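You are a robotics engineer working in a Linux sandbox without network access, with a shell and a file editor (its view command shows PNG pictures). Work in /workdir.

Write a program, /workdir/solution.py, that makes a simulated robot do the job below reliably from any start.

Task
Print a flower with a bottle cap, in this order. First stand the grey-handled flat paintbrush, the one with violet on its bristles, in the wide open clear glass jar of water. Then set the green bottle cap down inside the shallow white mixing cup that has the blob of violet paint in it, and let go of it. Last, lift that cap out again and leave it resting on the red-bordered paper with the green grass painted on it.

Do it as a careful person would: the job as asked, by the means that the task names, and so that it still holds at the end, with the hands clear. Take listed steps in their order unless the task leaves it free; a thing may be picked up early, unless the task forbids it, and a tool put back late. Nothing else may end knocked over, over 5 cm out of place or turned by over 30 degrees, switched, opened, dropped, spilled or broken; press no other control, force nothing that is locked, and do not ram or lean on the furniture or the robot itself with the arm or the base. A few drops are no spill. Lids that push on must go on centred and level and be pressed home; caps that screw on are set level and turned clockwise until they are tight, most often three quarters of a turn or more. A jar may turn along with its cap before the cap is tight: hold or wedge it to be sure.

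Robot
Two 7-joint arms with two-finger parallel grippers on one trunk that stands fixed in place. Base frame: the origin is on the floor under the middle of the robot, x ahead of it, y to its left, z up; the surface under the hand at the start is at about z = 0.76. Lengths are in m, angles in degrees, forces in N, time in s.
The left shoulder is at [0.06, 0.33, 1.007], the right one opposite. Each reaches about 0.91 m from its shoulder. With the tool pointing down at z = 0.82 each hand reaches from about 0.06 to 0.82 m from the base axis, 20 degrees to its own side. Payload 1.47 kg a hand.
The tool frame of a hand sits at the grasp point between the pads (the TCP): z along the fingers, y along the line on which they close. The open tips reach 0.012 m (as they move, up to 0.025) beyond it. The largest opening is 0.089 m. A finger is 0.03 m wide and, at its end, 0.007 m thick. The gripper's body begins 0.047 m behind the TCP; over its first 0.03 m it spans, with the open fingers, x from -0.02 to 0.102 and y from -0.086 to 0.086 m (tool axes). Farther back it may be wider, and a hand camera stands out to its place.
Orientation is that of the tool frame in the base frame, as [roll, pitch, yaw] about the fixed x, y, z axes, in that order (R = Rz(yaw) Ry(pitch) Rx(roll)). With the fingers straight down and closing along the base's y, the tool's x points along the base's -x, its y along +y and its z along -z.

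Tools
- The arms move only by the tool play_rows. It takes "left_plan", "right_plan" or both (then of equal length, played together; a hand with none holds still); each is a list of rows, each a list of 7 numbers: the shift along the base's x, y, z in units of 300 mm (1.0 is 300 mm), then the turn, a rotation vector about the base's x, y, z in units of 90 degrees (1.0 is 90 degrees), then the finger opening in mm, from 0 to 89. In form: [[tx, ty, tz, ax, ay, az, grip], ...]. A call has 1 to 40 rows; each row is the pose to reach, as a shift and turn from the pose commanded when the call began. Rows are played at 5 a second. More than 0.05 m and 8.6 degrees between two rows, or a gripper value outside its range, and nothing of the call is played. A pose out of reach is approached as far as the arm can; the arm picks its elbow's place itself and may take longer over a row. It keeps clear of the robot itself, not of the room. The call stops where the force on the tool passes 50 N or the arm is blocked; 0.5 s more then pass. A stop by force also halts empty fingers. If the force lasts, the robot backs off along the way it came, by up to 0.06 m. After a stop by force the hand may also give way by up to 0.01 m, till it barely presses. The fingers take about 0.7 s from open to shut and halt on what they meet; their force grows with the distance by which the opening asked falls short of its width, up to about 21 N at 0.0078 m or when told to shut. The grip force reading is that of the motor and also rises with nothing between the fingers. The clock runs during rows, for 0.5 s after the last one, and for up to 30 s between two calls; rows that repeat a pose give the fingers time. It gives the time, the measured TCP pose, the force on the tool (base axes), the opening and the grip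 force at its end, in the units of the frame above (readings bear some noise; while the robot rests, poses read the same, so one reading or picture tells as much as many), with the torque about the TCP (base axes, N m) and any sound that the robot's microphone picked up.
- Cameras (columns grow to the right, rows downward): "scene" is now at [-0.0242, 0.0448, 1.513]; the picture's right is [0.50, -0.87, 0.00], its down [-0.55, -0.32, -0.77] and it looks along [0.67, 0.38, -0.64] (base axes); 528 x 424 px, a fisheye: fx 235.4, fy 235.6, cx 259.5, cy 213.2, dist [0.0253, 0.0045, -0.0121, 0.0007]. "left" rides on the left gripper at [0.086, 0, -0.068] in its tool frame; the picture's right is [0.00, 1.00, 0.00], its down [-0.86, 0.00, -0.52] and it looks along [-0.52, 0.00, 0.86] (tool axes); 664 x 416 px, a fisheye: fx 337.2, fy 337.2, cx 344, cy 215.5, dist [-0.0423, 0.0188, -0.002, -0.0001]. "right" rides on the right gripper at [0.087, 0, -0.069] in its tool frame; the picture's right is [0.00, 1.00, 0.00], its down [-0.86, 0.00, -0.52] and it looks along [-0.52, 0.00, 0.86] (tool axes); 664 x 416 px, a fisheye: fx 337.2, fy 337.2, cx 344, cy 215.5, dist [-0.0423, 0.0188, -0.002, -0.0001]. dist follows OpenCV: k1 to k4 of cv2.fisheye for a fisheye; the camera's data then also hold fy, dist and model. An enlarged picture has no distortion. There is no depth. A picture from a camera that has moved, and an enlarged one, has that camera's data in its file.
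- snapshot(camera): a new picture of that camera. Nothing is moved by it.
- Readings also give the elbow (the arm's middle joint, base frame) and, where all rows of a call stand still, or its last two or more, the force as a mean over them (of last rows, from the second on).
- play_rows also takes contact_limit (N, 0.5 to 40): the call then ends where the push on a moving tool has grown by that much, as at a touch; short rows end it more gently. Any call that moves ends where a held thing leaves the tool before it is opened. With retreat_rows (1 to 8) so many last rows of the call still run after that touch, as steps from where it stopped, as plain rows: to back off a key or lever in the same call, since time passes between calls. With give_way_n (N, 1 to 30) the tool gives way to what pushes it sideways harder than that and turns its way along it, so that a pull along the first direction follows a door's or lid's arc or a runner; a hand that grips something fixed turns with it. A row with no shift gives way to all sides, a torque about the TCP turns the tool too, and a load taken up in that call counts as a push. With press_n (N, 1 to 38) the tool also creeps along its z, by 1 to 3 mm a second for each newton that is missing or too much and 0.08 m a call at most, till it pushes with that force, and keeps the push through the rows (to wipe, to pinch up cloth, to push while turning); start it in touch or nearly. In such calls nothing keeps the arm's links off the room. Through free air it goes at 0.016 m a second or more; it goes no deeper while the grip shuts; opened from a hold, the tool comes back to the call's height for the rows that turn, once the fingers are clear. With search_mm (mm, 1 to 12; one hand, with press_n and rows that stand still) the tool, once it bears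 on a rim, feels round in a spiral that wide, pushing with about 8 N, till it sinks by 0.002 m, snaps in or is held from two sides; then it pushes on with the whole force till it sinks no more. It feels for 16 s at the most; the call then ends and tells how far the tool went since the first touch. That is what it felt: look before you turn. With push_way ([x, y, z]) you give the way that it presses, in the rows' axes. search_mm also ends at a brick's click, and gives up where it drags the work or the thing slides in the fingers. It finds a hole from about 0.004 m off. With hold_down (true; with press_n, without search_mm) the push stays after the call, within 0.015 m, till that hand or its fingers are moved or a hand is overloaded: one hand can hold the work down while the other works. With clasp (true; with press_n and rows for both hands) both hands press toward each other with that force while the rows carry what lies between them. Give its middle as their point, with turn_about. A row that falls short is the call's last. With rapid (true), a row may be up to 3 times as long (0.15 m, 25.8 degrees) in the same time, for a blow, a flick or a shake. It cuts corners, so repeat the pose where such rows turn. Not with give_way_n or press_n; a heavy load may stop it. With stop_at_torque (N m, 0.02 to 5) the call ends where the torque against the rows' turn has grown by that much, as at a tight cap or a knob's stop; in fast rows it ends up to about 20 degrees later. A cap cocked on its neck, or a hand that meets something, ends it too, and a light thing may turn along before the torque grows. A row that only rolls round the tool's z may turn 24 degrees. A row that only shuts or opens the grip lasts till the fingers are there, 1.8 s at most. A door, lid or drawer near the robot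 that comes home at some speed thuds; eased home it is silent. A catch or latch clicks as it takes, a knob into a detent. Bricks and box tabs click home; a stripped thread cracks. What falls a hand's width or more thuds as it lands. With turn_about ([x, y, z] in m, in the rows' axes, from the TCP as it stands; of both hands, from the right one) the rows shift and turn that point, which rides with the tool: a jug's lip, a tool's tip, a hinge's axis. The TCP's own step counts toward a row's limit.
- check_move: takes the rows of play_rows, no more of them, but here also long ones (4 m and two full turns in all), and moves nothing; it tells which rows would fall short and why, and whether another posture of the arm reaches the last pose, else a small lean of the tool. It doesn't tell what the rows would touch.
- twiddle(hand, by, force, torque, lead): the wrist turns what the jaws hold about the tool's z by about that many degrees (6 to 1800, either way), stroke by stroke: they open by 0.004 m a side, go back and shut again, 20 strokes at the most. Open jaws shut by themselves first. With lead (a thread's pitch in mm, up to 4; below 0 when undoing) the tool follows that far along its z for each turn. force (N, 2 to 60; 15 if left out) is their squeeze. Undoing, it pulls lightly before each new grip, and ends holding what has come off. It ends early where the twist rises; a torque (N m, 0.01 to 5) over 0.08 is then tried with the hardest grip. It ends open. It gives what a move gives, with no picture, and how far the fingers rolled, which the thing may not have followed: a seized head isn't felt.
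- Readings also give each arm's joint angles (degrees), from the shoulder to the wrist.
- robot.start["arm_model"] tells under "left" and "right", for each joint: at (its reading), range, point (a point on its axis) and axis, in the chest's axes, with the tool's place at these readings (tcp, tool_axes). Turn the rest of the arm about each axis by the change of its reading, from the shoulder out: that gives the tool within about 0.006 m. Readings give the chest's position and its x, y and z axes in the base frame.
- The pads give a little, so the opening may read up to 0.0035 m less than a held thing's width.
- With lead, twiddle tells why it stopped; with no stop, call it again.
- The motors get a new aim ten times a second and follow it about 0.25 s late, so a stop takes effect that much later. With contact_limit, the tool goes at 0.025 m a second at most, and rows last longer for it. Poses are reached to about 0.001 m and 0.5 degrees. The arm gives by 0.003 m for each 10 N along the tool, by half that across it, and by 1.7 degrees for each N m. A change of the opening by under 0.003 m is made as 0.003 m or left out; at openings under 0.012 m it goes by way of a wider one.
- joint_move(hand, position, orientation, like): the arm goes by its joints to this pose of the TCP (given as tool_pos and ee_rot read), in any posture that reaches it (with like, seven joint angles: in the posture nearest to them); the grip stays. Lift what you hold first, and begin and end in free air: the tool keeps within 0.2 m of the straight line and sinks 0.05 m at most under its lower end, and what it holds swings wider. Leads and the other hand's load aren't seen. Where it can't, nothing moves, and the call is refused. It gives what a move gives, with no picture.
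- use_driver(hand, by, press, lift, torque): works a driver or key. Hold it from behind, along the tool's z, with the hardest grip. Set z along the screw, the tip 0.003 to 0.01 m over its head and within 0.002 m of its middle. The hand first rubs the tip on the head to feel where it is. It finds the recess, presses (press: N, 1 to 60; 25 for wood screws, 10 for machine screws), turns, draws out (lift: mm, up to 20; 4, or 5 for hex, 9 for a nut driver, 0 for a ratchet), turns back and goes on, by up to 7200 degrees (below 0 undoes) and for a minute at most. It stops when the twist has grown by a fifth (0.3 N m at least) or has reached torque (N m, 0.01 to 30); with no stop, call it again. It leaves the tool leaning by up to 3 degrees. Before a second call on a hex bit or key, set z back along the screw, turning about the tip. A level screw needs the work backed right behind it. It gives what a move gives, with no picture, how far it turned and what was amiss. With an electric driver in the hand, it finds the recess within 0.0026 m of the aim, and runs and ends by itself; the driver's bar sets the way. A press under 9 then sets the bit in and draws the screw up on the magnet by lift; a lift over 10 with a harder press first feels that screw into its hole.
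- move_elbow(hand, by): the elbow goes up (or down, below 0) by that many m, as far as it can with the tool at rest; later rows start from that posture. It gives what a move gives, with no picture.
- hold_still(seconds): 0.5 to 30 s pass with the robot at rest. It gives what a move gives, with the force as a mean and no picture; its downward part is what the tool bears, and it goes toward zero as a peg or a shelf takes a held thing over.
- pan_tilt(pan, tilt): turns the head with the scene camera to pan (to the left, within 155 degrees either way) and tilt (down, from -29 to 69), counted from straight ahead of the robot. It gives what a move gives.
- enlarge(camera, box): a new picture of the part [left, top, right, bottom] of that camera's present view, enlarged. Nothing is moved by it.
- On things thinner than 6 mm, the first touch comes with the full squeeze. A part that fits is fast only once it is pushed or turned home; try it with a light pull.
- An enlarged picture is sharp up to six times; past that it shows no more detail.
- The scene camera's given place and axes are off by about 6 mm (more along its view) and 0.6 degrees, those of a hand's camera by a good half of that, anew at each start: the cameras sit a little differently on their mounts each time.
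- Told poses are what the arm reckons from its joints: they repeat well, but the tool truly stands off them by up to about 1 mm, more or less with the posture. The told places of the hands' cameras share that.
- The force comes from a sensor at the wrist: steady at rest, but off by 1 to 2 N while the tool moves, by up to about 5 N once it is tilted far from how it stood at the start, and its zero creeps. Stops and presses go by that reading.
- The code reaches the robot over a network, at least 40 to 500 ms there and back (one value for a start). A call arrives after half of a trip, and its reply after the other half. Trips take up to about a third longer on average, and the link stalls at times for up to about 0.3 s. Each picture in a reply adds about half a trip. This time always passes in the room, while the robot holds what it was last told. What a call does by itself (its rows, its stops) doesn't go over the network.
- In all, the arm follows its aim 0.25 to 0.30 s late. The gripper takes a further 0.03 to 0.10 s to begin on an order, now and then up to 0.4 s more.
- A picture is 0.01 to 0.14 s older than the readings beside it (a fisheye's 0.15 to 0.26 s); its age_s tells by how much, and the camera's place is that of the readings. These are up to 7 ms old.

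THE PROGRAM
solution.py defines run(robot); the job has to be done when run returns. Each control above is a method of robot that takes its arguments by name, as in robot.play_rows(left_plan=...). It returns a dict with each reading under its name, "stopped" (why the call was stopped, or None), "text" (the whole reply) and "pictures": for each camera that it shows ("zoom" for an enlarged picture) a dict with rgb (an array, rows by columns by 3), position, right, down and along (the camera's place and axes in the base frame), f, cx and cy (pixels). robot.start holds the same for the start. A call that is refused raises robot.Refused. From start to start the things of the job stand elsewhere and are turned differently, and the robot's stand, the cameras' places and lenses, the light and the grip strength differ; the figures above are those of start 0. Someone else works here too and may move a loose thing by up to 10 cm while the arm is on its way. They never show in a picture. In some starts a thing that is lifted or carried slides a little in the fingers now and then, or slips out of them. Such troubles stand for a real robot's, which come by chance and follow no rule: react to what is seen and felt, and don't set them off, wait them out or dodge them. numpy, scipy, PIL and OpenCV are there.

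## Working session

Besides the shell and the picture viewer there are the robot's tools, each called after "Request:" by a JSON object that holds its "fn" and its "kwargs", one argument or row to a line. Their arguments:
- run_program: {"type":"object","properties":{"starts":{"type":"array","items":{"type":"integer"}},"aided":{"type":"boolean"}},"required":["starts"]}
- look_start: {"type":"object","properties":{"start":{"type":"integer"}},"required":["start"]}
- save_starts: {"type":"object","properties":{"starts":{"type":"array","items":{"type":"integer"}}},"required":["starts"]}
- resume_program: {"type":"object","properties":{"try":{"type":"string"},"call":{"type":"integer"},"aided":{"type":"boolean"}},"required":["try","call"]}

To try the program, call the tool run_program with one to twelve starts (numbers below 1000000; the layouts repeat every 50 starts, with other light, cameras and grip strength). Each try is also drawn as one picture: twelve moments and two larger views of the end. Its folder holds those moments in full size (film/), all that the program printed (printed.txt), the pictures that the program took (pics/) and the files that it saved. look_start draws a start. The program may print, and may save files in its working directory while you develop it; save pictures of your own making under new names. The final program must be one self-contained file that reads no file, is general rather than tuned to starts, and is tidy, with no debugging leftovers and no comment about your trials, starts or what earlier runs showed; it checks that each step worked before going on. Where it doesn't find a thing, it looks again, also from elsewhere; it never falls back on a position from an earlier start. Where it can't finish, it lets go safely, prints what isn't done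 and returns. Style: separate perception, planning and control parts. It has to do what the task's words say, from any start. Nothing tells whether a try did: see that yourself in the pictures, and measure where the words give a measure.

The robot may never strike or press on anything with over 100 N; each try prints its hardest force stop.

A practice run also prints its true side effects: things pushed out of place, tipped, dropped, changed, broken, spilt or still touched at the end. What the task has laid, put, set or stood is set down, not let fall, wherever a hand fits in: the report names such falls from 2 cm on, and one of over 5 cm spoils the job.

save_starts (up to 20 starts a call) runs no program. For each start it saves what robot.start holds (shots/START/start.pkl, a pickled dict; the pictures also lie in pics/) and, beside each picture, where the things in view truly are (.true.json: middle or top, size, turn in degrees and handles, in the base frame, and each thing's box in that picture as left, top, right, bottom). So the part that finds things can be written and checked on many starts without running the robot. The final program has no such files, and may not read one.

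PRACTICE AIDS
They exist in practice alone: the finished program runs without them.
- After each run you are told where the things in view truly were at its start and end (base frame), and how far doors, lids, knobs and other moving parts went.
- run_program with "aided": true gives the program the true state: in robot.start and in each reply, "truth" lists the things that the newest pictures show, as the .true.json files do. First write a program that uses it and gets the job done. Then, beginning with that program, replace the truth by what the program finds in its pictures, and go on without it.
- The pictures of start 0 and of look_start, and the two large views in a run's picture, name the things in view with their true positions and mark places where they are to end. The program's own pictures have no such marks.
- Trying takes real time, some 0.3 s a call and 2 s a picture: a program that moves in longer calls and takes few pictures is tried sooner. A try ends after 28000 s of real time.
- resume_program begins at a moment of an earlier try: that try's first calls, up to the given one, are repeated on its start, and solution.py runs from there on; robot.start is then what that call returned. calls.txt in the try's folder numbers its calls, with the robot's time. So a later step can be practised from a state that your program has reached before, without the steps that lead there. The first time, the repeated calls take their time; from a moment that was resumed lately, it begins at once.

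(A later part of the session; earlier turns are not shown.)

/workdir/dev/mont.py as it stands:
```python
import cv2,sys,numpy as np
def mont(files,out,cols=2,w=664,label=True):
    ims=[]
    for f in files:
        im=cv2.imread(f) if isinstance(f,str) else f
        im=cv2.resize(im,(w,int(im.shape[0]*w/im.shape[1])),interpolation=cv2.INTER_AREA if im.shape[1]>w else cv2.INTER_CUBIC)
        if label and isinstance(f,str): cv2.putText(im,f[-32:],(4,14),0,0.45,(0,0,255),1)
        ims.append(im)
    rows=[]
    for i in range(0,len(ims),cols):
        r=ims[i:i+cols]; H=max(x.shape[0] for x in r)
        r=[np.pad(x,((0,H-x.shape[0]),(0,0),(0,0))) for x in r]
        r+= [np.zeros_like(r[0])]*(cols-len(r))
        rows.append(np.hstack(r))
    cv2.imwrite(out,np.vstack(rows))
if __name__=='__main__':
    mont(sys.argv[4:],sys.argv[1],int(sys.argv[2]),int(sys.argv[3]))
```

```bash
cd /workdir && sed -n 420,1100p dev/core.py
```

```text
class ArmModel:
    """Forward and inverse kinematics of one arm, for many poses at once."""
    REST = np.array([20.0, 10.0, 0.0, 100.0, 0.0, 60.0, 0.0])
    STIFFNESS = np.array([0.1, 0.3, 1.0, 0.05, 0.5, 0.3, 0.15])

    def __init__(self, start, side):
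        model = start["arm_model"][side]
        chest, axes = np.array(start["chest position"]), np.array(start["chest axes"])
        self.zero = np.array(model["at"])
        self.limits = np.array(model["range"])
        self.points = chest + np.array(model["point"]) @ axes
        self.axes = unit(np.array(model["axis"]) @ axes)
        self.tcp = chest + np.array(model["tcp"]) @ axes
        self.tool = (np.array(model["tool_axes"]) @ axes).T

    def azimuth(self, place):
        """Direction from the shoulder to a place."""
        return bearing(np.asarray(place)[:2] - self.points[0, :2])

    def forward(self, q):
        turn, shift = np.tile(np.eye(3), (len(q), 1, 1)), np.zeros((len(q), 3))
        points, axes = [], []
        for point, axis, angle in zip(self.points, self.axes, (q - self.zero).T):
            points.append(turn @ point + shift)
            axes.append(turn @ axis)
            turn = turn @ Rot.from_rotvec(np.radians(angle)[:, None] * axis).as_matrix()
            shift = points[-1] - turn @ point
        return turn @ self.tcp + shift, turn @ self.tool, np.stack(points, 1), np.stack(axes, 1)

    def solve(self, places, tools, q, rounds=60):
        """Joint angles near the rest posture for each pose, and the error that remains."""
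        low, high = self.limits.T
        for k in range(rounds):
            at, tool, points, axes = self.forward(q)
            error = np.hstack([(places - at) / 0.3, Rot.from_matrix(tools @ tool.transpose(0, 2, 1)).as_rotvec()])
            columns = np.concatenate([np.cross(axes, at[:, None] - points) / 0.3, axes], 2)
            jacobian = columns.transpose(0, 2, 1)
            inverse = columns @ np.linalg.inv(jacobian @ columns + 1e-3 * np.eye(6))
            over = np.maximum(q - high + 30, 0) + np.minimum(q - low - 30, 0)
            drift = -np.radians(self.STIFFNESS * (q - self.REST) + 3 * over)[..., None] * 0.15 * (k < rounds - 8)
            step = (drift + inverse @ (error[..., None] - jacobian @ drift))[..., 0]
            step *= 0.3 / np.maximum(0.3, np.abs(step).max(1, keepdims=True))
            q = np.clip(q + np.degrees(step), low + 5, high - 5)
        return q, np.linalg.norm(error, axis=1)

    def easiest(self, options, now):
        """Of options (place, tool, penalty), the one that the arm reaches at most ease, with its joint angles."""
        places, tools, penalties = (np.array(column * 2) for column in zip(*options))
        seeds = np.repeat([self.REST + np.eye(7)[6] * roll for roll in (-110, 110)], len(options), 0)
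        q, error = self.solve(places, tools, seeds)
        strain = (self.STIFFNESS * np.radians(q - self.REST) ** 2).sum(1) + 0.15 * (np.radians(q - now) ** 2).sum(1)
        strain += np.exp(-q[:, 5].clip(-20, None) / 12) + np.exp((30 - q[:, 3]) / 6) + np.exp((np.abs(q[:, 6]) - 155) / 8)
        best = np.argmin(penalties + strain + 3000 * np.maximum(error - 0.002, 0))
        return (places[best], tools[best], q[best]) if error[best] < 0.02 else None


def frame(heading, lean=0.0):
    """Tool axes with the fingers leaning from straight down toward a heading, the camera on the other side."""
    return Rot.from_euler("ZY", [heading, 180 - lean], degrees=True).as_matrix()


def search_spots(near):
    """Places to look at, from the likeliest one outward until the table in reach is covered."""
    spots = grid([0.5, 0.78], [-0.52, -0.31, -0.1, 0.11, 0.32, 0.5])
    return [at_height(spot, TABLE + 0.04) for spot in [near, *spots[np.argsort(apart(spots, near))]]]


def view_options(target, azimuths, slants, distances):
    """Poses from which a hand camera sees a target clear of its fingers; the first values are the best."""
    options = []
    for (i, azimuth), (j, slant), (k, distance) in itertools.product(*map(enumerate, (azimuths, slants, distances))):
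        camera = target - distance * frame(azimuth, slant)[:, 2]
        for roll in range(0, 360, 30):
            tool = frame(azimuth, slant) @ Rot.from_euler("ZY", [roll, 20], degrees=True).as_matrix()
            options.append((camera - tool @ CAMERA, tool, i + j + k + 20 * max(0, tool[2, 2] + 0.25)))
    return [option for option in options if option[0][2] > TABLE + 0.22]


def watch_options(jar, azimuth, clear_y):
    """Poses from which the left camera sees the jar from the side, out of the right hand's way."""
    options = view_options(jar, azimuth - np.array([70, 80, 60]), [52, 58, 46], np.arange(0.42, 0.95, 0.08))
    return [(place, tool, penalty / 2) for place, tool, penalty in options
            if place[1] > clear_y and place[2] > TABLE + 0.29]


def brush_grasp_options(brush):
    """Grips near the butt, leaning toward the bristles so that the wrist can later stand the brush up."""
    point = brush.butt + BRUSH_GRIP * brush.way
    pitch = np.degrees(np.arcsin(-brush.way[2]))
    options = []
    for slant in (45, 35, 25):
        tool = frame(bearing(brush.way) - 180, -np.clip(slant - pitch, -10, 55))
        lowest = -FINGER_TIP * tool[2, 2] + FINGER_HALF * abs(tool[2, 0])
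        place = point - 0.008 * tool[:, 2]
        place -= tool[:, 2] * max(0, TABLE - 0.003 + lowest - place[2]) / -tool[2, 2]
        options.append((place, tool, (45 - slant) / 6))
    return options


def jar_entry(jar, way):
    """Where a brush that comes in along a direction meets the jar's floor, clear of mouth and wall."""
    return jar + (way / -way[2]) * (JAR_TOP - JAR_FLOOR) - at_height(way, 0) / -way[2] * 0.036


def insertion_options(jar, azimuth, held):
    """Hand poses with the held brush about upright and its tip just inside the jar's mouth."""
    options = []
    for turn, lean in grid([-22, -14, -30], np.arange(20, 82, 4)):
        tool = frame(azimuth + turn, lean)
        way = tool @ held.way
        tilt = np.degrees(np.arccos(-way[2]))
        if tilt < 25:
            place = jar_entry(jar, way) - 0.07 * way - tool @ (held.butt + BRUSH_LENGTH * held.way)
            options.append((place, tool, (tilt / 12) ** 2))
    return options


def upright_options(place, azimuth, jar, things=(), across=None):
    """Poses with the fingers straight down over a place, turned to keep clear of the jar and of other things."""
    options = []
    for turn in np.arange(-90, 91, 10):
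        tool = frame(azimuth + 180 + turn)
        penalty = (turn / 60) ** 2
        outline = place + np.array([[0.1, 0, 0], [0, 0.06, 0], [0, -0.06, 0]]) @ tool.T
        penalty += 20 * ramp(apart(outline, jar), 0.12, 0.05).max()
        if len(things):
            x, y = np.abs((things - place) @ tool[:, :2]).T
            penalty += 0.1 * (ramp(x, 0.028, 0.018) * ramp(y, 0.06, 0.03)).sum()
        if across is not None:
            penalty += (abs(across @ tool[:, 1]) / 0.0012) ** 2
        options.append((place, tool, penalty))
    return options


def paper_margin(paper, places):
    """How far inside the paper's border places lie."""
    axes = level(paper.heading + np.array([0.0, 90.0]))
    return (PAPER_HALF - np.abs((places - paper.middle) @ axes.T)).min(-1)


def paper_room(paper, places, pots, vessels):
    """How well places on the paper suit the cap and the fingers round it; 1 is ample."""
    room = np.minimum(paper_margin(paper, places) / 0.04, (apart(places[:, None], vessels).min(1) - CUP_RIM) / 0.06)
    return np.minimum(room, apart(places[:, None], pots).min(1) / 0.06) if len(pots) else room


def paper_spot(paper, pots, vessels):
    places = paper.middle + turned(grid(*[np.linspace(-1, 1, 41)] * 2) * PAPER_HALF, paper.heading)
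    return places[np.argmax(paper_room(paper, places, pots, vessels))]


# ---------------------------------------------------------------- control

class Setback(Exception):
    """Something went otherwise than planned; the step can be tried afresh."""


def expect(condition, trouble):
    if not condition:
        raise Setback(trouble)


class Hand:
    """One arm with its gripper and camera."""
    WIDE = 89.0
    CRUISE = TABLE + 0.22

    def __init__(self, robot, side):
        self.robot, self.side = robot, side
        self.readings = robot.start
        self.model = ArmModel(robot.start, side)
        self.grip = self.WIDE
        self.load = None
        self.first_pose = self.pose()
        self.first_picture = Picture(robot.start["pictures"][side])
        self.gains = white_gains(self.first_picture)
        self.shift = camera_shift(self.first_picture, *self.first_pose, self.reading("opening"))

    def reading(self, name):
        return self.readings[f"{self.side}_{name}"]

    def pose(self):
        return np.array(self.reading("tool_pos")), Rot.from_euler("xyz", self.reading("ee_rot"), degrees=True).as_matrix()

    def look(self):
        return self._picture(self.robot.snapshot(camera=self.side)["pictures"][self.side])

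    def zoom(self, target, radius):
        (tcp, tool), (first_tcp, first_tool) = self.pose(), self.first_pose
        target = first_tcp + first_tool @ tool.T @ (target - tcp)
        pixel, size = self.first_picture.project(target), radius * self.first_picture.scale(target)
        limit = np.array(self.first_picture.rgb.shape[1::-1])
        box = [*np.clip(pixel - size, 0, limit - 40), *np.clip(pixel + size, 40, limit)]
        return self._picture(self.robot.enlarge(camera=self.side, box=[int(v) for v in box])["pictures"]["zoom"])

    def _picture(self, data):
        return Picture(data, self.pose()[1] @ self.shift, self.gains)

    def choose(self, options):
        choice = self.model.easiest(options, np.array(self.reading("joint angles"))) if options else None
        expect(choice, f"the {self.side} hand can't reach the place")
        return choice

    def _play(self, place, tool, step, **limits):
        tcp, now = self.pose()
        shift = place - tcp
        turn = np.zeros(3) if tool is None else Rot.from_matrix(tool @ now.T).as_rotvec(degrees=True)
        count = int(np.clip(np.ceil(max(np.linalg.norm(shift) / step, np.linalg.norm(turn) / 7.5)), 1, 39))
        rows = [[*map(float, shift * k / count / 0.3), *map(float, turn * k / count / 90), self.grip]
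                for k in [*range(1, count + 1), count]]
        self.readings = self.robot.play_rows(**{f"{self.side}_plan": rows}, **limits)
        self._check_load()
        return self.readings["stopped"]

    def _check_load(self):
        if self.load and not self.load.low < self.reading("opening") < self.load.high:
            name, self.load = self.load.name, None
            raise Setback(f"the {name} is not in the fingers")

    def move(self, place, tool=None, step=0.025):
        """A straight move through free air."""
        self._play(place, tool, step)
        expect(np.linalg.norm(self.pose()[0] - place) < 0.01, f"the {self.side} hand fell short of its aim")

    def feel(self, place, force=3.0):
        """A slow straight move that ends at a touch; tells whether there was one."""
        return bool(self._play(place, None, 0.004, contact_limit=force))

    def rise(self, height=CRUISE):
        tcp = self.pose()[0]
        if tcp[2] < height - 0.01:
            self._play(at_height(tcp, height), None, 0.02)

    def travel(self, place, tool, posture):
        """A move by the joints, high over the table, that ends with a straight way down."""
        self.rise()
        above = at_height(place, max(place[2], self.CRUISE))
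        try:
            self.readings = self.robot.joint_move(
                hand=self.side, position=above.tolist(), like=posture.tolist(),
                orientation=Rot.from_matrix(tool).as_euler("xyz", degrees=True).tolist())
            self._check_load()
        except self.robot.Refused:
            self.move(above, tool)
        if np.linalg.norm(self.pose()[0] - place) > 0.002:
            self.move(place, tool)

    def fingers(self, opening):
        """Sets the opening, in mm, and waits for it."""
        self.grip, self.load = float(opening), None
        self.readings = self.robot.play_rows(**{f"{self.side}_plan": [[0.0] * 6 + [self.grip]] * 3})

    def take(self, name, low, high):
        """Shuts the fingers on a thing whose width lies between two values."""
        self.fingers(0)
        self.load = Load(name, low, high, *self.pose())
        self._check_load()

    def park(self):
        out = np.sign(self.model.points[0, 1])
        place = np.array([0.36, 0.42 * out, TABLE + 0.32])
        self.travel(*self.choose([(place, frame(heading), 0) for heading in range(0, 360, 30)]))

    def put_back(self):
        """Sets down what the hand holds where it was taken from."""
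        if self.load:
            place, tool = self.load.place, self.load.tool
            self.travel(*self.choose([(place + 0.08 * UP, tool, 0)]))
            self.feel(place - 0.035 * UP)
            self.fingers(1000 * self.reading("opening") + 6)


Load = namedtuple("Load", "name low high place tool")


class Job:
    """The three steps. Each one looks before it acts, checks its outcome and raises Setback if that is amiss."""
    HOVER = TABLE + 0.11
    CAP_GRIP = FINGER_TIP + 0.0035  # height of the TCP over the surface on which the gripped cap stands

    def __init__(self, robot):
        self.left, self.right = Hand(robot, "left"), Hand(robot, "right")
        self.places = {"jar": (0.78, -0.22), "brush": (0.55, -0.05), "cup": (0.55, 0.0), "cap": (0.5, 0.3)}
        self.held_brush = None
        self.watch = None

    def search(self, hand, name, find):
        """Looks over the table, spot by spot and then again from other sides, until find gives a result."""
        if not hand.load and hand.grip < hand.WIDE:
            hand.rise()
            hand.fingers(hand.WIDE)
        for turn, spot in itertools.product((0, -50), search_spots(self.places[name])):
            azimuth = hand.model.azimuth(spot) + turn
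            try:
                view = hand.choose(view_options(spot, azimuth + np.array([0, -20, 20]), [20, 32], [0.42, 0.5]))
            except Setback:
                continue
            hand.travel(*view)
            found = find(spot)
            if found is not None:
                return found
        raise Setback(f"the {name} is nowhere to be seen")

    # ---- the brush

    def stand_brush(self):
        if not self.right.load:
            self.left.park()
            self.locate_jar()
            self.take_brush()
        self.hover_over_jar()
        self.lower_brush()
        self.right.park()
        expect(handle_in_jar(self.watch_jar(), self.watch, self.places["jar"]), "the brush is not seen in the jar")

    def locate_jar(self):
        hand = self.right

        def confirmed(spot):
            jar = find_jar(hand.zoom(spot, 0.23), spot, 0.25, least=0.4)
            if jar is None:
                return None
            azimuth = hand.model.azimuth(jar)
            hand.travel(*hand.choose(view_options(jar, azimuth + np.array([0, -20, 20]), [22, 32, 42], [0.3, 0.36])))
            return find_jar(hand.zoom(jar, 0.14), jar, 0.13)

        self.places["jar"] = self.search(hand, "jar", confirmed)

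    def post_watcher(self, clear_y):
        """Puts the left camera where it sees the jar from the side, and brings it into line with the right one."""
        jar = self.places["jar"]
        self.left.travel(*self.left.choose(watch_options(jar, self.right.model.azimuth(jar), max(clear_y, jar[1] + 0.2))))
        self.watch = self.left.zoom(jar + 0.02 * UP, 0.19)
        seen = find_jar(self.watch, jar, 0.02, least=0.3)
        expect(seen is not None, "the jar is not where it was")
        ray = unit(seen - self.watch.position)
        self.watch_shift = (jar - seen) - ((jar - seen) @ ray) * ray

    def watch_jar(self):
        picture = self.left.zoom(self.places["jar"] + 0.02 * UP, 0.15)
        picture.position += self.watch_shift
        return picture

    def take_brush(self):
        hand = self.right
        butt, paint = self.search(hand, "brush", lambda spot: sight_brush(hand.zoom(spot, 0.22)))
        brush = Brush(butt, unit(paint - butt))
        for _ in range(3):
            self.places["brush"] = brush.butt + brush.way * BRUSH_LENGTH / 2
            place, tool, posture = hand.choose(brush_grasp_options(brush))
            hand.travel(place + 0.17 * UP + 0.07 * tool[:, 1] - 0.03 * at_height(brush.way, 0), tool, posture)
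            if _ == 0:
                self.post_watcher(brush.butt[1] + 0.24)
            aside = hand.look()
            hand.move(place + 0.10 * UP, tool)
            before, brush = brush, locate_brush(aside, hand.look(), self.places["brush"][2])
            expect(brush, "the brush is not where it was")
            if apart(brush.butt, before.butt) < 0.03 and brush.way @ before.way > 0.9:
                break
        place, tool, _ = hand.choose(brush_grasp_options(brush))
        hand.grip = 30.0
        hand.move(place + 0.035 * UP, tool)
        if hand.feel(place):
            expect(hand.pose()[0][2] < place[2] + 0.008, "a finger met something beside the brush")
            hand.move(hand.pose()[0] + 0.002 * UP)
        hand.take("brush", 0.003, 0.011)
        tcp, tool = hand.pose()
        flat = np.array([1, 0, 1])
        self.held_brush = Brush(tool.T @ (brush.butt - tcp) * flat, unit(tool.T @ brush.way * flat))
        hand.move(tcp + 0.05 * UP, step=0.012)

    def brush_in_hand(self):
        """The tip of the held brush and the way it points."""
        tcp, tool = self.right.pose()
        return tcp + tool @ (self.held_brush.butt + BRUSH_LENGTH * self.held_brush.way), tool @ self.held_brush.way

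    def check_brush_and_jar(self):
        """Looks how the brush sits in the fingers and where the jar stands, and notes both."""
        picture = self.watch_jar()
        (tcp, tool), (tip, way) = self.right.pose(), self.brush_in_hand()
        paint = find_bristles(picture, self.watch, tip - 0.009 * way, tool[:, 1])
        expect(paint is not None, "the bristles are not seen")
        paint = tool.T @ (paint - tcp)
        way = unit(paint - self.held_brush.butt - BRUSH_GRIP * self.held_brush.way)
        self.held_brush = Brush(paint - (BRUSH_LENGTH - 0.009) * way, way)
        jar = find_jar(picture, self.places["jar"], 0.008, least=0.3)
        if jar is None:
            jar = find_jar(picture, self.places["jar"], 0.14, least=0.4)
        expect(jar is not None, "the jar is not seen")
        self.places["jar"] = jar

    def hover_over_jar(self):
        """Brings the tip to just over the jar's mouth, pointing into it."""
        hand = self.right
        for _ in range(4):
            jar = self.places["jar"]
            place, tool, posture = hand.choose(insertion_options(jar, hand.model.azimuth(jar), self.held_brush))
            hand.travel(place - 0.09 * tool @ self.held_brush.way, tool, posture)
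            self.check_brush_and_jar()
            if apart(jar, self.places["jar"]) > 0.015:
                continue
            tip, way = self.brush_in_hand()
            hand.move(hand.pose()[0] + jar_entry(self.places["jar"], way) - 0.16 * way - tip)
            tip, way = self.brush_in_hand()
            hand.feel(hand.pose()[0] + 0.055 * way)
            self.check_brush_and_jar()
            tip, way = self.brush_in_hand()
            if np.linalg.norm(np.cross(jar_entry(self.places["jar"], way) - tip, way)) < 0.008:
                return
        raise Setback("the tip does not come to rest over the jar")

    def lower_brush(self):
        hand, jar = self.right, self.places["jar"]
        tip, way = self.brush_in_hand()
        touched = hand.feel(hand.pose()[0] + jar_entry(jar, way) + 0.02 * way - tip)
        tip, way = self.brush_in_hand()
        expect(touched and tip[2] < JAR_FLOOR + 0.02, "the tip did not meet the jar's floor")
        hand.fingers(25)
        tcp, tool = hand.pose()
        hand.move(tcp - 0.06 * tool[:, 2] + 0.04 * UP, step=0.015)

    # ---- the cap

    def dip_cap(self):
        hand = self.left
        if not hand.load:
            self.places["cup"] = self.search(hand, "cup", lambda spot: find_cup(hand.zoom(spot, 0.22), spot))
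            self.take_cap()
        cup = self.hover_over("cup", find_cup)
        hand.move(at_height(cup, CUP_TOP + self.CAP_GRIP + 0.012))
        touched = hand.feel(at_height(cup, CUP_FLOOR + self.CAP_GRIP - 0.008), 2.5)
        expect(touched and hand.pose()[0][2] < CUP_FLOOR + self.CAP_GRIP + 0.012, "the cap did not meet the cup's floor")
        expect(find_cup(hand.look(), cup, 0.008, paint=0) is not None, "the cup is not round the cap")
        self.let_go_of_cap(33)
        picture = hand.look()
        cap, cup = find_cap(picture, cup, 0.1), find_cup(picture, cup, 0.1, paint=0)
        expect(cap is not None and cup is not None and apart(cap, cup) < 0.02, "the cap is not seen in the cup")

    def print_cap(self):
        hand = self.left
        if not hand.load:
            self.take_cap(at_hand=True)
        hand.rise(self.HOVER)
        tcp = hand.pose()[0]
        spot, paper = None, find_paper(hand.look(), tcp)
        if paper is None:
            self.places["paper"] = tcp
            paper = self.search(hand, "paper", lambda spot: find_paper(hand.zoom(spot, 0.22), spot))
        vessels = np.array([self.places["cup"], self.places["jar"]])
        spot = paper.middle
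        for _ in range(5):
            self.go_over(spot)
            picture = hand.look()
            paper = find_paper(picture, spot)
            expect(paper, "the paper is not where it was")
            pots = paint_pots(picture, spot)
            best = paper_spot(paper, pots, vessels)
            here, there = paper_room(paper, np.array([spot, best]), pots, vessels)
            if here > 0.8 * there > 0.4:
                break
            spot = best
        else:
            raise Setback("there is no clear place on the paper")
        hand.move(at_height(spot, TABLE + self.CAP_GRIP + 0.025))
        touched = hand.feel(at_height(spot, TABLE + self.CAP_GRIP - 0.008), 2.5)
        expect(touched and hand.pose()[0][2] < TABLE + self.CAP_GRIP + 0.012, "the cap did not meet the paper")
        self.let_go_of_cap(42)
        hand.rise(self.HOVER + 0.04)
        picture = hand.look()
        cap, paper = find_cap(picture, spot, 0.1), find_paper(picture, spot)
        expect(cap is not None and paper and paper_margin(paper, cap) > CAP_RADIUS, "the cap is not seen on the paper")

    def go_over(self, place, **turning):
        """Brings the left hand over a place with its fingers straight down."""
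        hand = self.left
        tcp, tool = hand.pose()
        options = upright_options(at_height(place, self.HOVER), hand.model.azimuth(place), self.places["jar"], **turning)
        choice = hand.choose(options)
        if tcp[2] < self.HOVER + 0.05 and tool[2, 2] < -0.95:
            hand.rise(self.HOVER)
            hand.move(*choice[:2])
        else:
            hand.travel(*choice)

    def hover_over(self, name, find):
        """Brings the left hand over a thing and follows it until it is seen to stay under the hand."""
        hand = self.left
        for _ in range(5):
            aim = self.places[name]
            self.go_over(aim)
            seen = find(hand.look(), aim, 0.15)
            if seen is None:
                seen = self.search(hand, name, lambda spot: find(hand.look(), spot))
            self.places[name] = seen
            if apart(seen, aim) < 0.008 and hand.pose()[0][2] < self.HOVER + 0.01:
                return seen
        raise Setback(f"the {name} does not stay in place")

    def take_cap(self, at_hand=False):
        hand = self.left
        if not at_hand:
            self.places["cap"] = self.search(hand, "cap", lambda spot: find_cap(hand.look(), spot))
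        hand.rise(self.HOVER)
        hand.grip = hand.WIDE
        cap = self.hover_over("cap", find_cap)
        picture = hand.look()
        cup = find_cup(picture, cap, 0.025, paint=0)
        if cup is None:
            self.go_over(cap, things=clutter(picture, cap))
            place, floor, opening = cap, TABLE, 42
        else:
            offset = at_height(cap - cup, 0)
            self.go_over(cap, across=offset if apart(cap, cup) > 0.003 else None)
            along = hand.pose()[1][:, 0]
            place, floor, opening = cap - np.clip(offset @ along, -0.009, 0.009) * along, CUP_FLOOR, 33
        seen = find_cap(hand.look(), cap, 0.15)
        expect(seen is not None and apart(seen, cap) < 0.006, "the cap is not where it was")
        place = at_height(place + seen - cap, floor + self.CAP_GRIP)
        hand.grip = float(opening)
        hand.move(place + 0.045 * UP)
        hand.feel(place)
        expect(hand.pose()[0][2] < place[2] + 0.004, "a finger met something beside the cap")
        hand.take("cap", 0.023, 0.031)
        hand.move(hand.pose()[0] + 0.04 * UP, step=0.01)

    def let_go_of_cap(self, opening):
        hand = self.left
        self.places["cap"] = hand.pose()[0]
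        hand.fingers(opening)
        hand.move(at_height(self.places["cap"], self.HOVER), step=0.012)

    # ---- the whole

    def attempt(self, step, tries=5):
        for _ in range(tries):
            try:
                step()
                return True
            except Setback as setback:
                print(f"Setback: {setback}.")
        return False

    def finish(self):
        for hand in (self.right, self.left):
            self.attempt(hand.put_back, 2)
            self.attempt(hand.park, 2)


def run(robot):
    job = Job(robot)
    steps = [("stand the brush in the water jar", job.stand_brush),
             ("set the cap down in the mixing cup", job.dip_cap),
             ("leave the cap on the grass paper", job.print_cap)]
    while steps and job.attempt(steps[0][1]):
        print("Done:", steps.pop(0)[0])
    job.finish()
    for name, _ in steps:
        print("Not done:", name)
```

```bash
cd /workdir && cat dev/wrap.py dev/build.sh dev/sm.py dev/fin.py; ls runs
```

```text
# ======== development logging ========
import time as _time, traceback as _tb
_LOG=open('log.txt','w'); _N=[0]
def _say(*a): print(*a,file=_LOG,flush=True)
def _f(x):
    if isinstance(x,np.ndarray): return np.round(x,4).tolist() if x.size<8 else f'arr{x.shape}'
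    if isinstance(x,tuple): return [_f(y) for y in x]
    return x
def _logged(name):
    fn=globals()[name]
    def w(*a,**k):
        t=_time.process_time(); r=fn(*a,**k); _say('      >',name,_f(r),f'{_time.process_time()-t:.1f}s'); return r
    globals()[name]=w
for _n in 'find_jar find_cup find_cap find_paper sight_brush locate_brush find_bristles handle_in_jar paper_spot'.split(): _logged(_n)
class _Proxy:
    def __init__(s,r): s.r=r; s.start=r.start; s.Refused=r.Refused; s.T={}
    def __getattr__(s,n):
        def call(**k):
            _N[0]+=1
            try: rep=getattr(s.r,n)(**k)
            except s.Refused as e: _say(_N[0],n,'REFUSED',str(e)[:200]); raise
            if n in('snapshot','enlarge'): _say(_N[0],n,k['camera'])
            else:
                h=k.get('hand') or ('left' if 'left_plan' in k else 'right')
                _say(_N[0],round(rep['t'],1),n[:5],h[0],rep[h+'_tool_pos'],np.round(rep[h+'_ee_rot']).astype(int).tolist(),'q',np.round(rep[h+'_joint angles']).astype(int).tolist(),'F',rep[h+'_contact_force'],'o',rep[h+'_opening'],(rep['stopped'] or '')[:110],[l for l in rep['text'].split('\n') if 'sound' in l or 'heard' in l] or '')
            for t in rep.get('truth',[]):
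                key=t['name']
                if key in('water jar','wide flat paintbrush','mixing cup','grass painting') or (key=='bottle cap' and t['centre'][0]<0.78):
                    if s.T.get(key)!=t['centre']: _say('      *',key,t['centre'],t.get('yaw'),t.get('tilt'))
                    s.T[key]=t['centre']
            return rep
        return call
_run=run; _Setback=Setback
class Setback(Exception):
    def __init__(s,m): super().__init__(m); _say('   !!',m)
def run(robot):
    try: _run(_Proxy(robot))
    except Exception: _say(_tb.format_exc()); raise
#!/bin/bash
cd /workdir; if [ "$1" = final ]; then cp dev/core.py solution.py; else cat dev/core.py dev/wrap.py > solution.py; fi; python3 -m py_compile solution.py && echo built $1
import sys,re,glob,ast,numpy as np
for d in sorted(sum([glob.glob(f'/workdir/runs/{a}*') for a in sys.argv[1:]],[])):
    L=open(d+'/log.txt').read().split('\n'); out=[]
    def vals(n): return [np.array(ast.literal_eval(re.search(r'(\[.*\])',l).group(1))) for l in L if '> '+n+' [' in l]
    def spread(v): return int(round(1000*np.linalg.norm(np.ptp(np.array(v)[:,:2],axis=0)))) if len(v) else -1
    j=vals('find_jar'); b=vals('locate_brush'); cap=vals('find_cap'); cup=vals('find_cup')
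    o=[re.search(r' o (\S+)',l).group(1) for l in L if re.search(r' r \[',l) and ' o 0.00' in l]
    st=[re.search(r' ([lr]) \[\S+ \S+ (\S+)\]',l).groups() for l in L if 'stopped' in l]
    dev=''
    for i,l in enumerate(L):
        if 'find_bristles [' in l:
            m=re.search(r' r (\[.*?\]) (\[.*?\])',L[i-2])
            if m:
                from scipy.spatial.transform import Rotation as Rot
                p=np.array(ast.literal_eval(m.group(1))); R=Rot.from_euler('xyz',ast.literal_eval(m.group(2)),degrees=True).as_matrix()
                dev+=str((R.T@(np.array(ast.literal_eval(re.search(r'(\[.*\])',l).group(1)))-p)*1000).round()[::2].astype(int))
    print(d.split('/')[-1],'jar',spread(j[1:]),'brush z',[(round(x[0][2],3),round(x[1][2],3)) for x in b.copy()].__repr__().replace('np.float64',''),'cap',spread(cap[:3]),'cup',spread(cup),'o',o[:1],o[-1:],dev,' '.join(a+z for a,z in st),[l.strip() for l in L if '!!' in l or 'REFUSED' in l or 'sound' in l or 'Traceback' in l])
import sys,re,glob,cv2; sys.path.insert(0,'/workdir/dev')
from mont import mont
key=sys.argv[1]; ims=[]
for d in sorted(sum([glob.glob(f'/workdir/runs/{a}*') for a in sys.argv[2:]],[])):
    L=open(d+'/log.txt').read().split('\n')
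    i=[k for k,l in enumerate(L) if key in l]
    if not i: continue
    k=i[-1]
    while not L[k][:1].isdigit(): k-=1
    f=glob.glob(f'{d}/pics/{int(L[k].split()[0]):03d}_*.png')[0]; im=cv2.imread(f); im=cv2.resize(im,(400,400*im.shape[0]//im.shape[1])); cv2.putText(im,d[-12:],(4,20),0,0.6,(0,0,255),2); ims.append(im)
mont(ims,'/workdir/view/a.png',5,320)
002_start1
004_start0
005_start0
006_start22
007_start0
007_start22
008_start0
009_start0
010_start1
010_start14
010_start16
010_start2
010_start22
010_start23
010_start3
010_start4
010_start5
010_start6
010_start7
010_start9
011_start50
011_start72
012_start58
012_start60
012_start61
012_start62
012_start63
012_start65
012_start67
012_start68
012_start69
012_start70
012_start71
012_start74
```

```bash
cd /workdir && ls runs/012_start61 && cat runs/012_start61/log.txt | cut -c1-220 && cat runs/012_start61/printed.txt
```

```text
calls.txt
film
film.png
log.txt
pics
printed.txt
solution.py
1 2.3 joint l [0.3598, 0.42, 1.0802] [180, 0, -60] q [-4, -33, -9, 128, -5, 85, -71] F [0.1, 0.0, 0.3] o 0.0888  
2 4.6 joint r [0.6508, -0.2905, 1.0963] [160, -29, 77] q [6, 3, -10, 103, 30, 52, -90] F [-0.1, 0.9, 0.6] o 0.0888  
3 enlarge right
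      > find_jar [0.8335, -0.2736, 0.8475] 0.5s
4 6.7 joint r [0.7339, -0.3304, 1.0271] [159, -29, 73] q [-12, 20, 7, 93, 30, 42, -91] F [-0.1, 1.3, 0.1] o 0.0888  
5 enlarge right
      > find_jar [0.8341, -0.2737, 0.8475] 0.1s
6 9.0 joint r [0.4541, -0.1617, 1.0968] [160, -29, 98] q [27, -29, -12, 133, 23, 52, -88] F [0.2, 1.4, 0.1] o 0.0888  
7 enlarge right
      > sight_brush [[0.5804, -0.1061, 0.78], [0.6507, 0.0564, 0.78]] 0.1s
8 11.0 joint r [0.6435, -0.1369, 0.9796] [-180, -45, 66] q [24, 15, -17, 108, 61, 49, -97] F [0.6, 1.8, 0.1] o 0.0888  
9 12.1 play_ r [0.6427, -0.1375, 0.9558] [180, -45, 67] q [24, 16, -16, 110, 64, 47, -101] F [0.4, 1.6, 0.5] o 0.0888  
10 14.9 joint l [0.6694, 0.1441, 1.1954] [126, -12, 30] q [5, 4, 4, 96, 49, 46, 8] F [-0.3, 0.2, 0.1] o 0.0888  
11 enlarge left
      > find_jar [0.8362, -0.2863, 0.8475] 0.0s
12 snapshot right
13 17.2 play_ r [0.5906, -0.0823, 0.8857] [180, -45, 67] q [28, 16, -10, 120, 77, 36, -111] F [0.5, 1.7, 0.5] o 0.0888  
14 snapshot right
      > sight_brush [[0.5705, -0.1046, 0.78], [0.6439, 0.0581, 0.78]] 0.1s
      > sight_brush [[0.5718, -0.1084, 0.78], [0.6478, 0.0575, 0.78]] 0.1s
      > locate_brush [[0.5729, -0.1068, 0.7908], [0.4172, 0.9085, 0.0234]] 0.2s
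15 19.2 play_ r [0.5847, -0.0831, 0.8321] [-180, -46, 65] q [28, 22, -10, 121, 90, 35, -123] F [0.3, 1.4, 0.3] o 0.0295  
16 21.8 play_ r [0.5836, -0.0823, 0.7974] [-180, -46, 65] q [27, 27, -9, 120, 95, 36, -129] F [0.1, 1.7, 0.3] o 0.0295  
17 23.3 play_ r [0.5835, -0.0823, 0.7974] [-180, -46, 65] q [27, 27, -9, 120, 95, 36, -129] F [0.4, 1.5, 0.4] o 0.0069  
18 25.2 play_ r [0.5828, -0.083, 0.8472] [-179, -46, 65] q [28, 20, -10, 121, 87, 35, -120] F [0.5, 1.7, 0.2] o 0.0069  
19 27.5 play_ r [0.5835, -0.0826, 0.9806] [-180, -46, 65] q [29, 5, -12, 121, 64, 38, -95] F [0.6, 1.7, 0.1] o 0.0069  
20 joint_move REFUSED it found no way there; nothing moved
21 31.9 play_ r [0.8328, -0.2733, 1.0881] [-180, 44, 155] q [24, 39, -25, 63, -12, 44, -139] F [-0.6, -0.3, -0.2] o 0.0064  
22 enlarge left
      > find_bristles [0.8402, -0.2775, 0.9332] 0.1s
      > find_jar [0.8335, -0.2736, 0.8475] 0.0s
23 33.3 play_ r [0.8239, -0.2678, 1.0912] [-180, 44, 155] q [26, 37, -26, 66, -13, 44, -138] F [-0.5, -0.9, 0.0] o 0.0064  
24 36.9 play_ r [0.8247, -0.2688, 1.0359] [-180, 44, 155] q [28, 38, -28, 74, -13, 36, -135] F [-0.5, -0.4, 0.3] o 0.0064  
25 enlarge left
      > find_bristles [0.8326, -0.2732, 0.8803] 0.1s
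      > find_jar [0.8336, -0.2742, 0.8475] 0.0s
26 43.9 play_ r [0.827, -0.2694, 0.9271] [-180, 44, 155] q [29, 45, -29, 81, -17, 23, -127] F [-0.2, -0.3, 1.2] o 0.0064 stopped in row 30 (right hand): the force on the tool changed by as much as was asked; the commande
27 45.4 play_ r [0.8268, -0.2697, 0.9266] [-180, 44, 155] q [29, 45, -29, 81, -17, 23, -127] F [-0.6, -0.4, 0.5] o 0.0248  
28 47.6 play_ r [0.7892, -0.2516, 1.0098] [-180, 44, 155] q [34, 32, -30, 87, -20, 30, -127] F [-0.4, -0.9, 0.2] o 0.0248  
29 50.0 joint r [0.3597, -0.4206, 1.08] [-180, 0, 60] q [-4, -33, -9, 128, -5, 85, -72] F [0.2, 0.1, 0.1] o 0.0248  
30 enlarge left
      > handle_in_jar True 0.1s
31 52.2 joint l [0.4124, 0.092, 1.0866] [180, -40, -34] q [32, -38, 2, 148, 3, 30, -2] F [-0.2, -0.2, 0.1] o 0.0888  
32 enlarge left
      > find_cup [0.6306, 0.0068, 0.7905] 0.2s
33 54.3 joint l [0.3349, 0.3116, 1.0868] [-180, -40, -4] q [6, -78, -2, 163, -3, 55, 3] F [-0.2, 0.0, 0.3] o 0.0888  
34 snapshot left
      > find_cap [0.5119, 0.2927, 0.773] 0.0s
35 56.9 joint l [0.5128, 0.2925, 0.9799] [-180, 0, -5] q [8, -3, -3, 118, 0, 65, 0] F [-0.1, 0.0, 0.7] o 0.0888  
36 58.8 play_ l [0.511, 0.2928, 0.8701] [180, 0, -5] q [8, 4, -3, 129, 1, 47, 0] F [-0.2, 0.2, 0.7] o 0.0888  
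37 snapshot left
      > find_cap [0.5121, 0.2945, 0.773] 0.0s
38 snapshot left
      > find_cup None 0.0s
39 60.5 play_ l [0.512, 0.2947, 0.8701] [-180, 0, -5] q [8, 4, -3, 129, 0, 47, 0] F [-0.1, 0.0, 0.1] o 0.0888  
40 snapshot left
      > find_cap [0.5118, 0.2946, 0.773] 0.0s
41 62.0 play_ l [0.5122, 0.2948, 0.833] [-180, 0, -5] q [8, 9, -3, 130, 0, 41, 0] F [-0.2, 0.0, 0.4] o 0.042  
42 65.2 play_ l [0.5115, 0.2943, 0.789] [-180, 0, -5] q [8, 14, -3, 132, 1, 34, -1] F [-0.3, 0.2, 0.4] o 0.042  
43 66.7 play_ l [0.5116, 0.2943, 0.7892] [-180, 0, -5] q [8, 14, -3, 132, 1, 34, -1] F [-0.1, 0.1, 0.6] o 0.028  
44 68.6 play_ l [0.5109, 0.2944, 0.8286] [-180, 0, -5] q [8, 9, -3, 131, 0, 40, 0] F [-0.2, -0.1, 0.0] o 0.028  
45 70.1 play_ l [0.5115, 0.2939, 0.8708] [-180, 0, -5] q [8, 4, -3, 129, 0, 47, 0] F [-0.2, -0.3, 0.2] o 0.028  
46 73.5 play_ l [0.6303, 0.007, 0.8691] [180, 0, -29] q [24, 42, 8, 73, -6, 65, 3] F [-0.1, 0.0, 0.4] o 0.028  
47 snapshot left
      > find_cup [0.6314, 0.0109, 0.7905] 0.1s
48 75.1 play_ l [0.632, 0.011, 0.8312] [180, 0, -29] q [24, 44, 7, 76, -6, 60, 3] F [-0.1, 0.1, 0.3] o 0.028  
49 78.3 play_ l [0.631, 0.0112, 0.7912] [-180, 0, -29] q [24, 47, 7, 78, -6, 55, 4] F [0.0, -0.1, 1.2] o 0.028 stopped in row 13 (left hand): the force on the tool changed by as much as was asked; the commanded pose now 
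50 snapshot left
      > find_cup [0.6313, 0.0116, 0.7905] 0.0s
51 80.3 play_ l [0.631, 0.0112, 0.7905] [180, 0, -29] q [24, 47, 7, 78, -6, 55, 4] F [-0.1, 0.2, 0.4] o 0.0332  
52 82.5 play_ l [0.631, 0.0112, 0.8708] [180, 0, -29] q [24, 42, 8, 74, -6, 65, 3] F [-0.2, 0.3, -0.1] o 0.0332  
53 snapshot left
      > find_cap [0.6293, 0.0085, 0.773] 0.0s
      > find_cup [0.6299, 0.0097, 0.7905] 0.1s
54 83.9 play_ l [0.6305, 0.0111, 0.8697] [180, 0, -29] q [24, 42, 8, 73, -6, 65, 3] F [0.0, -0.4, 0.3] o 0.0883  
55 snapshot left
      > find_cap [0.6289, 0.0082, 0.773] 0.0s
56 snapshot left
      > find_cup [0.6297, 0.0096, 0.7905] 0.0s
57 85.6 play_ l [0.6296, 0.0076, 0.87] [-180, 0, -29] q [24, 42, 8, 73, -6, 66, 3] F [-0.3, -0.1, 0.2] o 0.0883  
58 snapshot left
      > find_cap [0.6292, 0.0086, 0.773] 0.0s
59 87.0 play_ l [0.6292, 0.0088, 0.8355] [-180, 0, -29] q [24, 44, 8, 75, -6, 61, 3] F [0.0, 0.3, 0.5] o 0.0328  
60 90.3 play_ l [0.6289, 0.0089, 0.79] [-180, 0, -29] q [24, 48, 7, 77, -6, 56, 3] F [0.1, 0.0, 0.3] o 0.0328  
61 91.8 play_ l [0.6289, 0.0089, 0.7901] [-180, 0, -29] q [24, 48, 7, 77, -6, 56, 3] F [0.1, 0.1, 0.5] o 0.028  
62 93.7 play_ l [0.6283, 0.0086, 0.8306] [180, 0, -29] q [24, 44, 8, 76, -6, 60, 3] F [-0.5, 0.1, 0.0] o 0.028  
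63 95.0 play_ l [0.6287, 0.0092, 0.8699] [-180, 0, -29] q [24, 42, 8, 73, -6, 65, 3] F [-0.1, 0.1, -0.1] o 0.028  
64 snapshot left
      > find_paper [[0.6637, 0.0967, 0.76], np.float64(90.0)] 0.3s
65 97.1 play_ l [0.6643, 0.0967, 0.8705] [-180, 0, -21] q [18, 40, 5, 76, -4, 64, 2] F [-0.3, 0.2, 0.2] o 0.028  
66 snapshot left
      > find_paper [[0.6637, 0.0992, 0.76], np.float64(90.0)] 0.3s
      > paper_spot [0.6887, 0.1556, 0.76] 0.0s
67 99.1 play_ l [0.6885, 0.1554, 0.8699] [180, 0, -15] q [13, 42, 3, 73, -2, 65, 1] F [-0.2, -0.1, 0.3] o 0.0276  
68 snapshot left
      > find_paper [[0.6637, 0.0956, 0.76], np.float64(90.0)] 0.3s
      > paper_spot [0.6923, 0.152, 0.76] 0.0s
69 101.1 play_ l [0.6887, 0.155, 0.8129] [180, 0, -15] q [13, 46, 3, 76, -3, 58, 2] F [-0.1, 0.2, 0.1] o 0.0276  
70 103.7 play_ l [0.6893, 0.1554, 0.7876] [180, 0, -15] q [13, 48, 3, 77, -3, 56, 2] F [-0.2, 0.3, 1.1] o 0.0276 stopped in row 10 (left hand): the force on the tool changed by as much as was asked; the commanded pose no
71 105.2 play_ l [0.6892, 0.1552, 0.7876] [180, 0, -15] q [13, 48, 3, 77, -3, 56, 2] F [-0.1, -0.2, 0.5] o 0.042  
72 107.4 play_ l [0.6896, 0.1555, 0.8698] [180, 0, -15] q [13, 42, 3, 73, -2, 65, 1] F [-0.1, -0.1, 0.0] o 0.042  
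73 108.9 play_ l [0.6893, 0.1551, 0.9101] [180, 0, -15] q [13, 40, 4, 69, -2, 71, 1] F [0.1, 0.0, 0.2] o 0.042  
74 snapshot left
      > find_cap [0.6903, 0.1528, 0.773] 0.0s
      > find_paper [[0.6637, 0.0981, 0.76], np.float64(90.0)] 0.3s
75 110.8 joint r [0.3602, -0.4201, 1.0803] [180, 0, 30] q [-8, -32, -6, 128, -4, 85, -43] F [0.3, 0.0, 0.0] o 0.0248  
76 112.5 play_ l [0.6897, 0.1557, 0.98] [180, 0, -15] q [13, 40, 4, 58, -2, 82, 1] F [-0.3, -0.1, 0.0] o 0.042  
77 115.0 joint l [0.3592, 0.4206, 1.0799] [180, 0, 0] q [-10, -32, -5, 128, -3, 84, -14] F [-0.1, 0.2, 0.1] o 0.042  
Done: stand the brush in the water jar
Done: set the cap down in the mixing cup
Done: leave the cap on the grass paper
```

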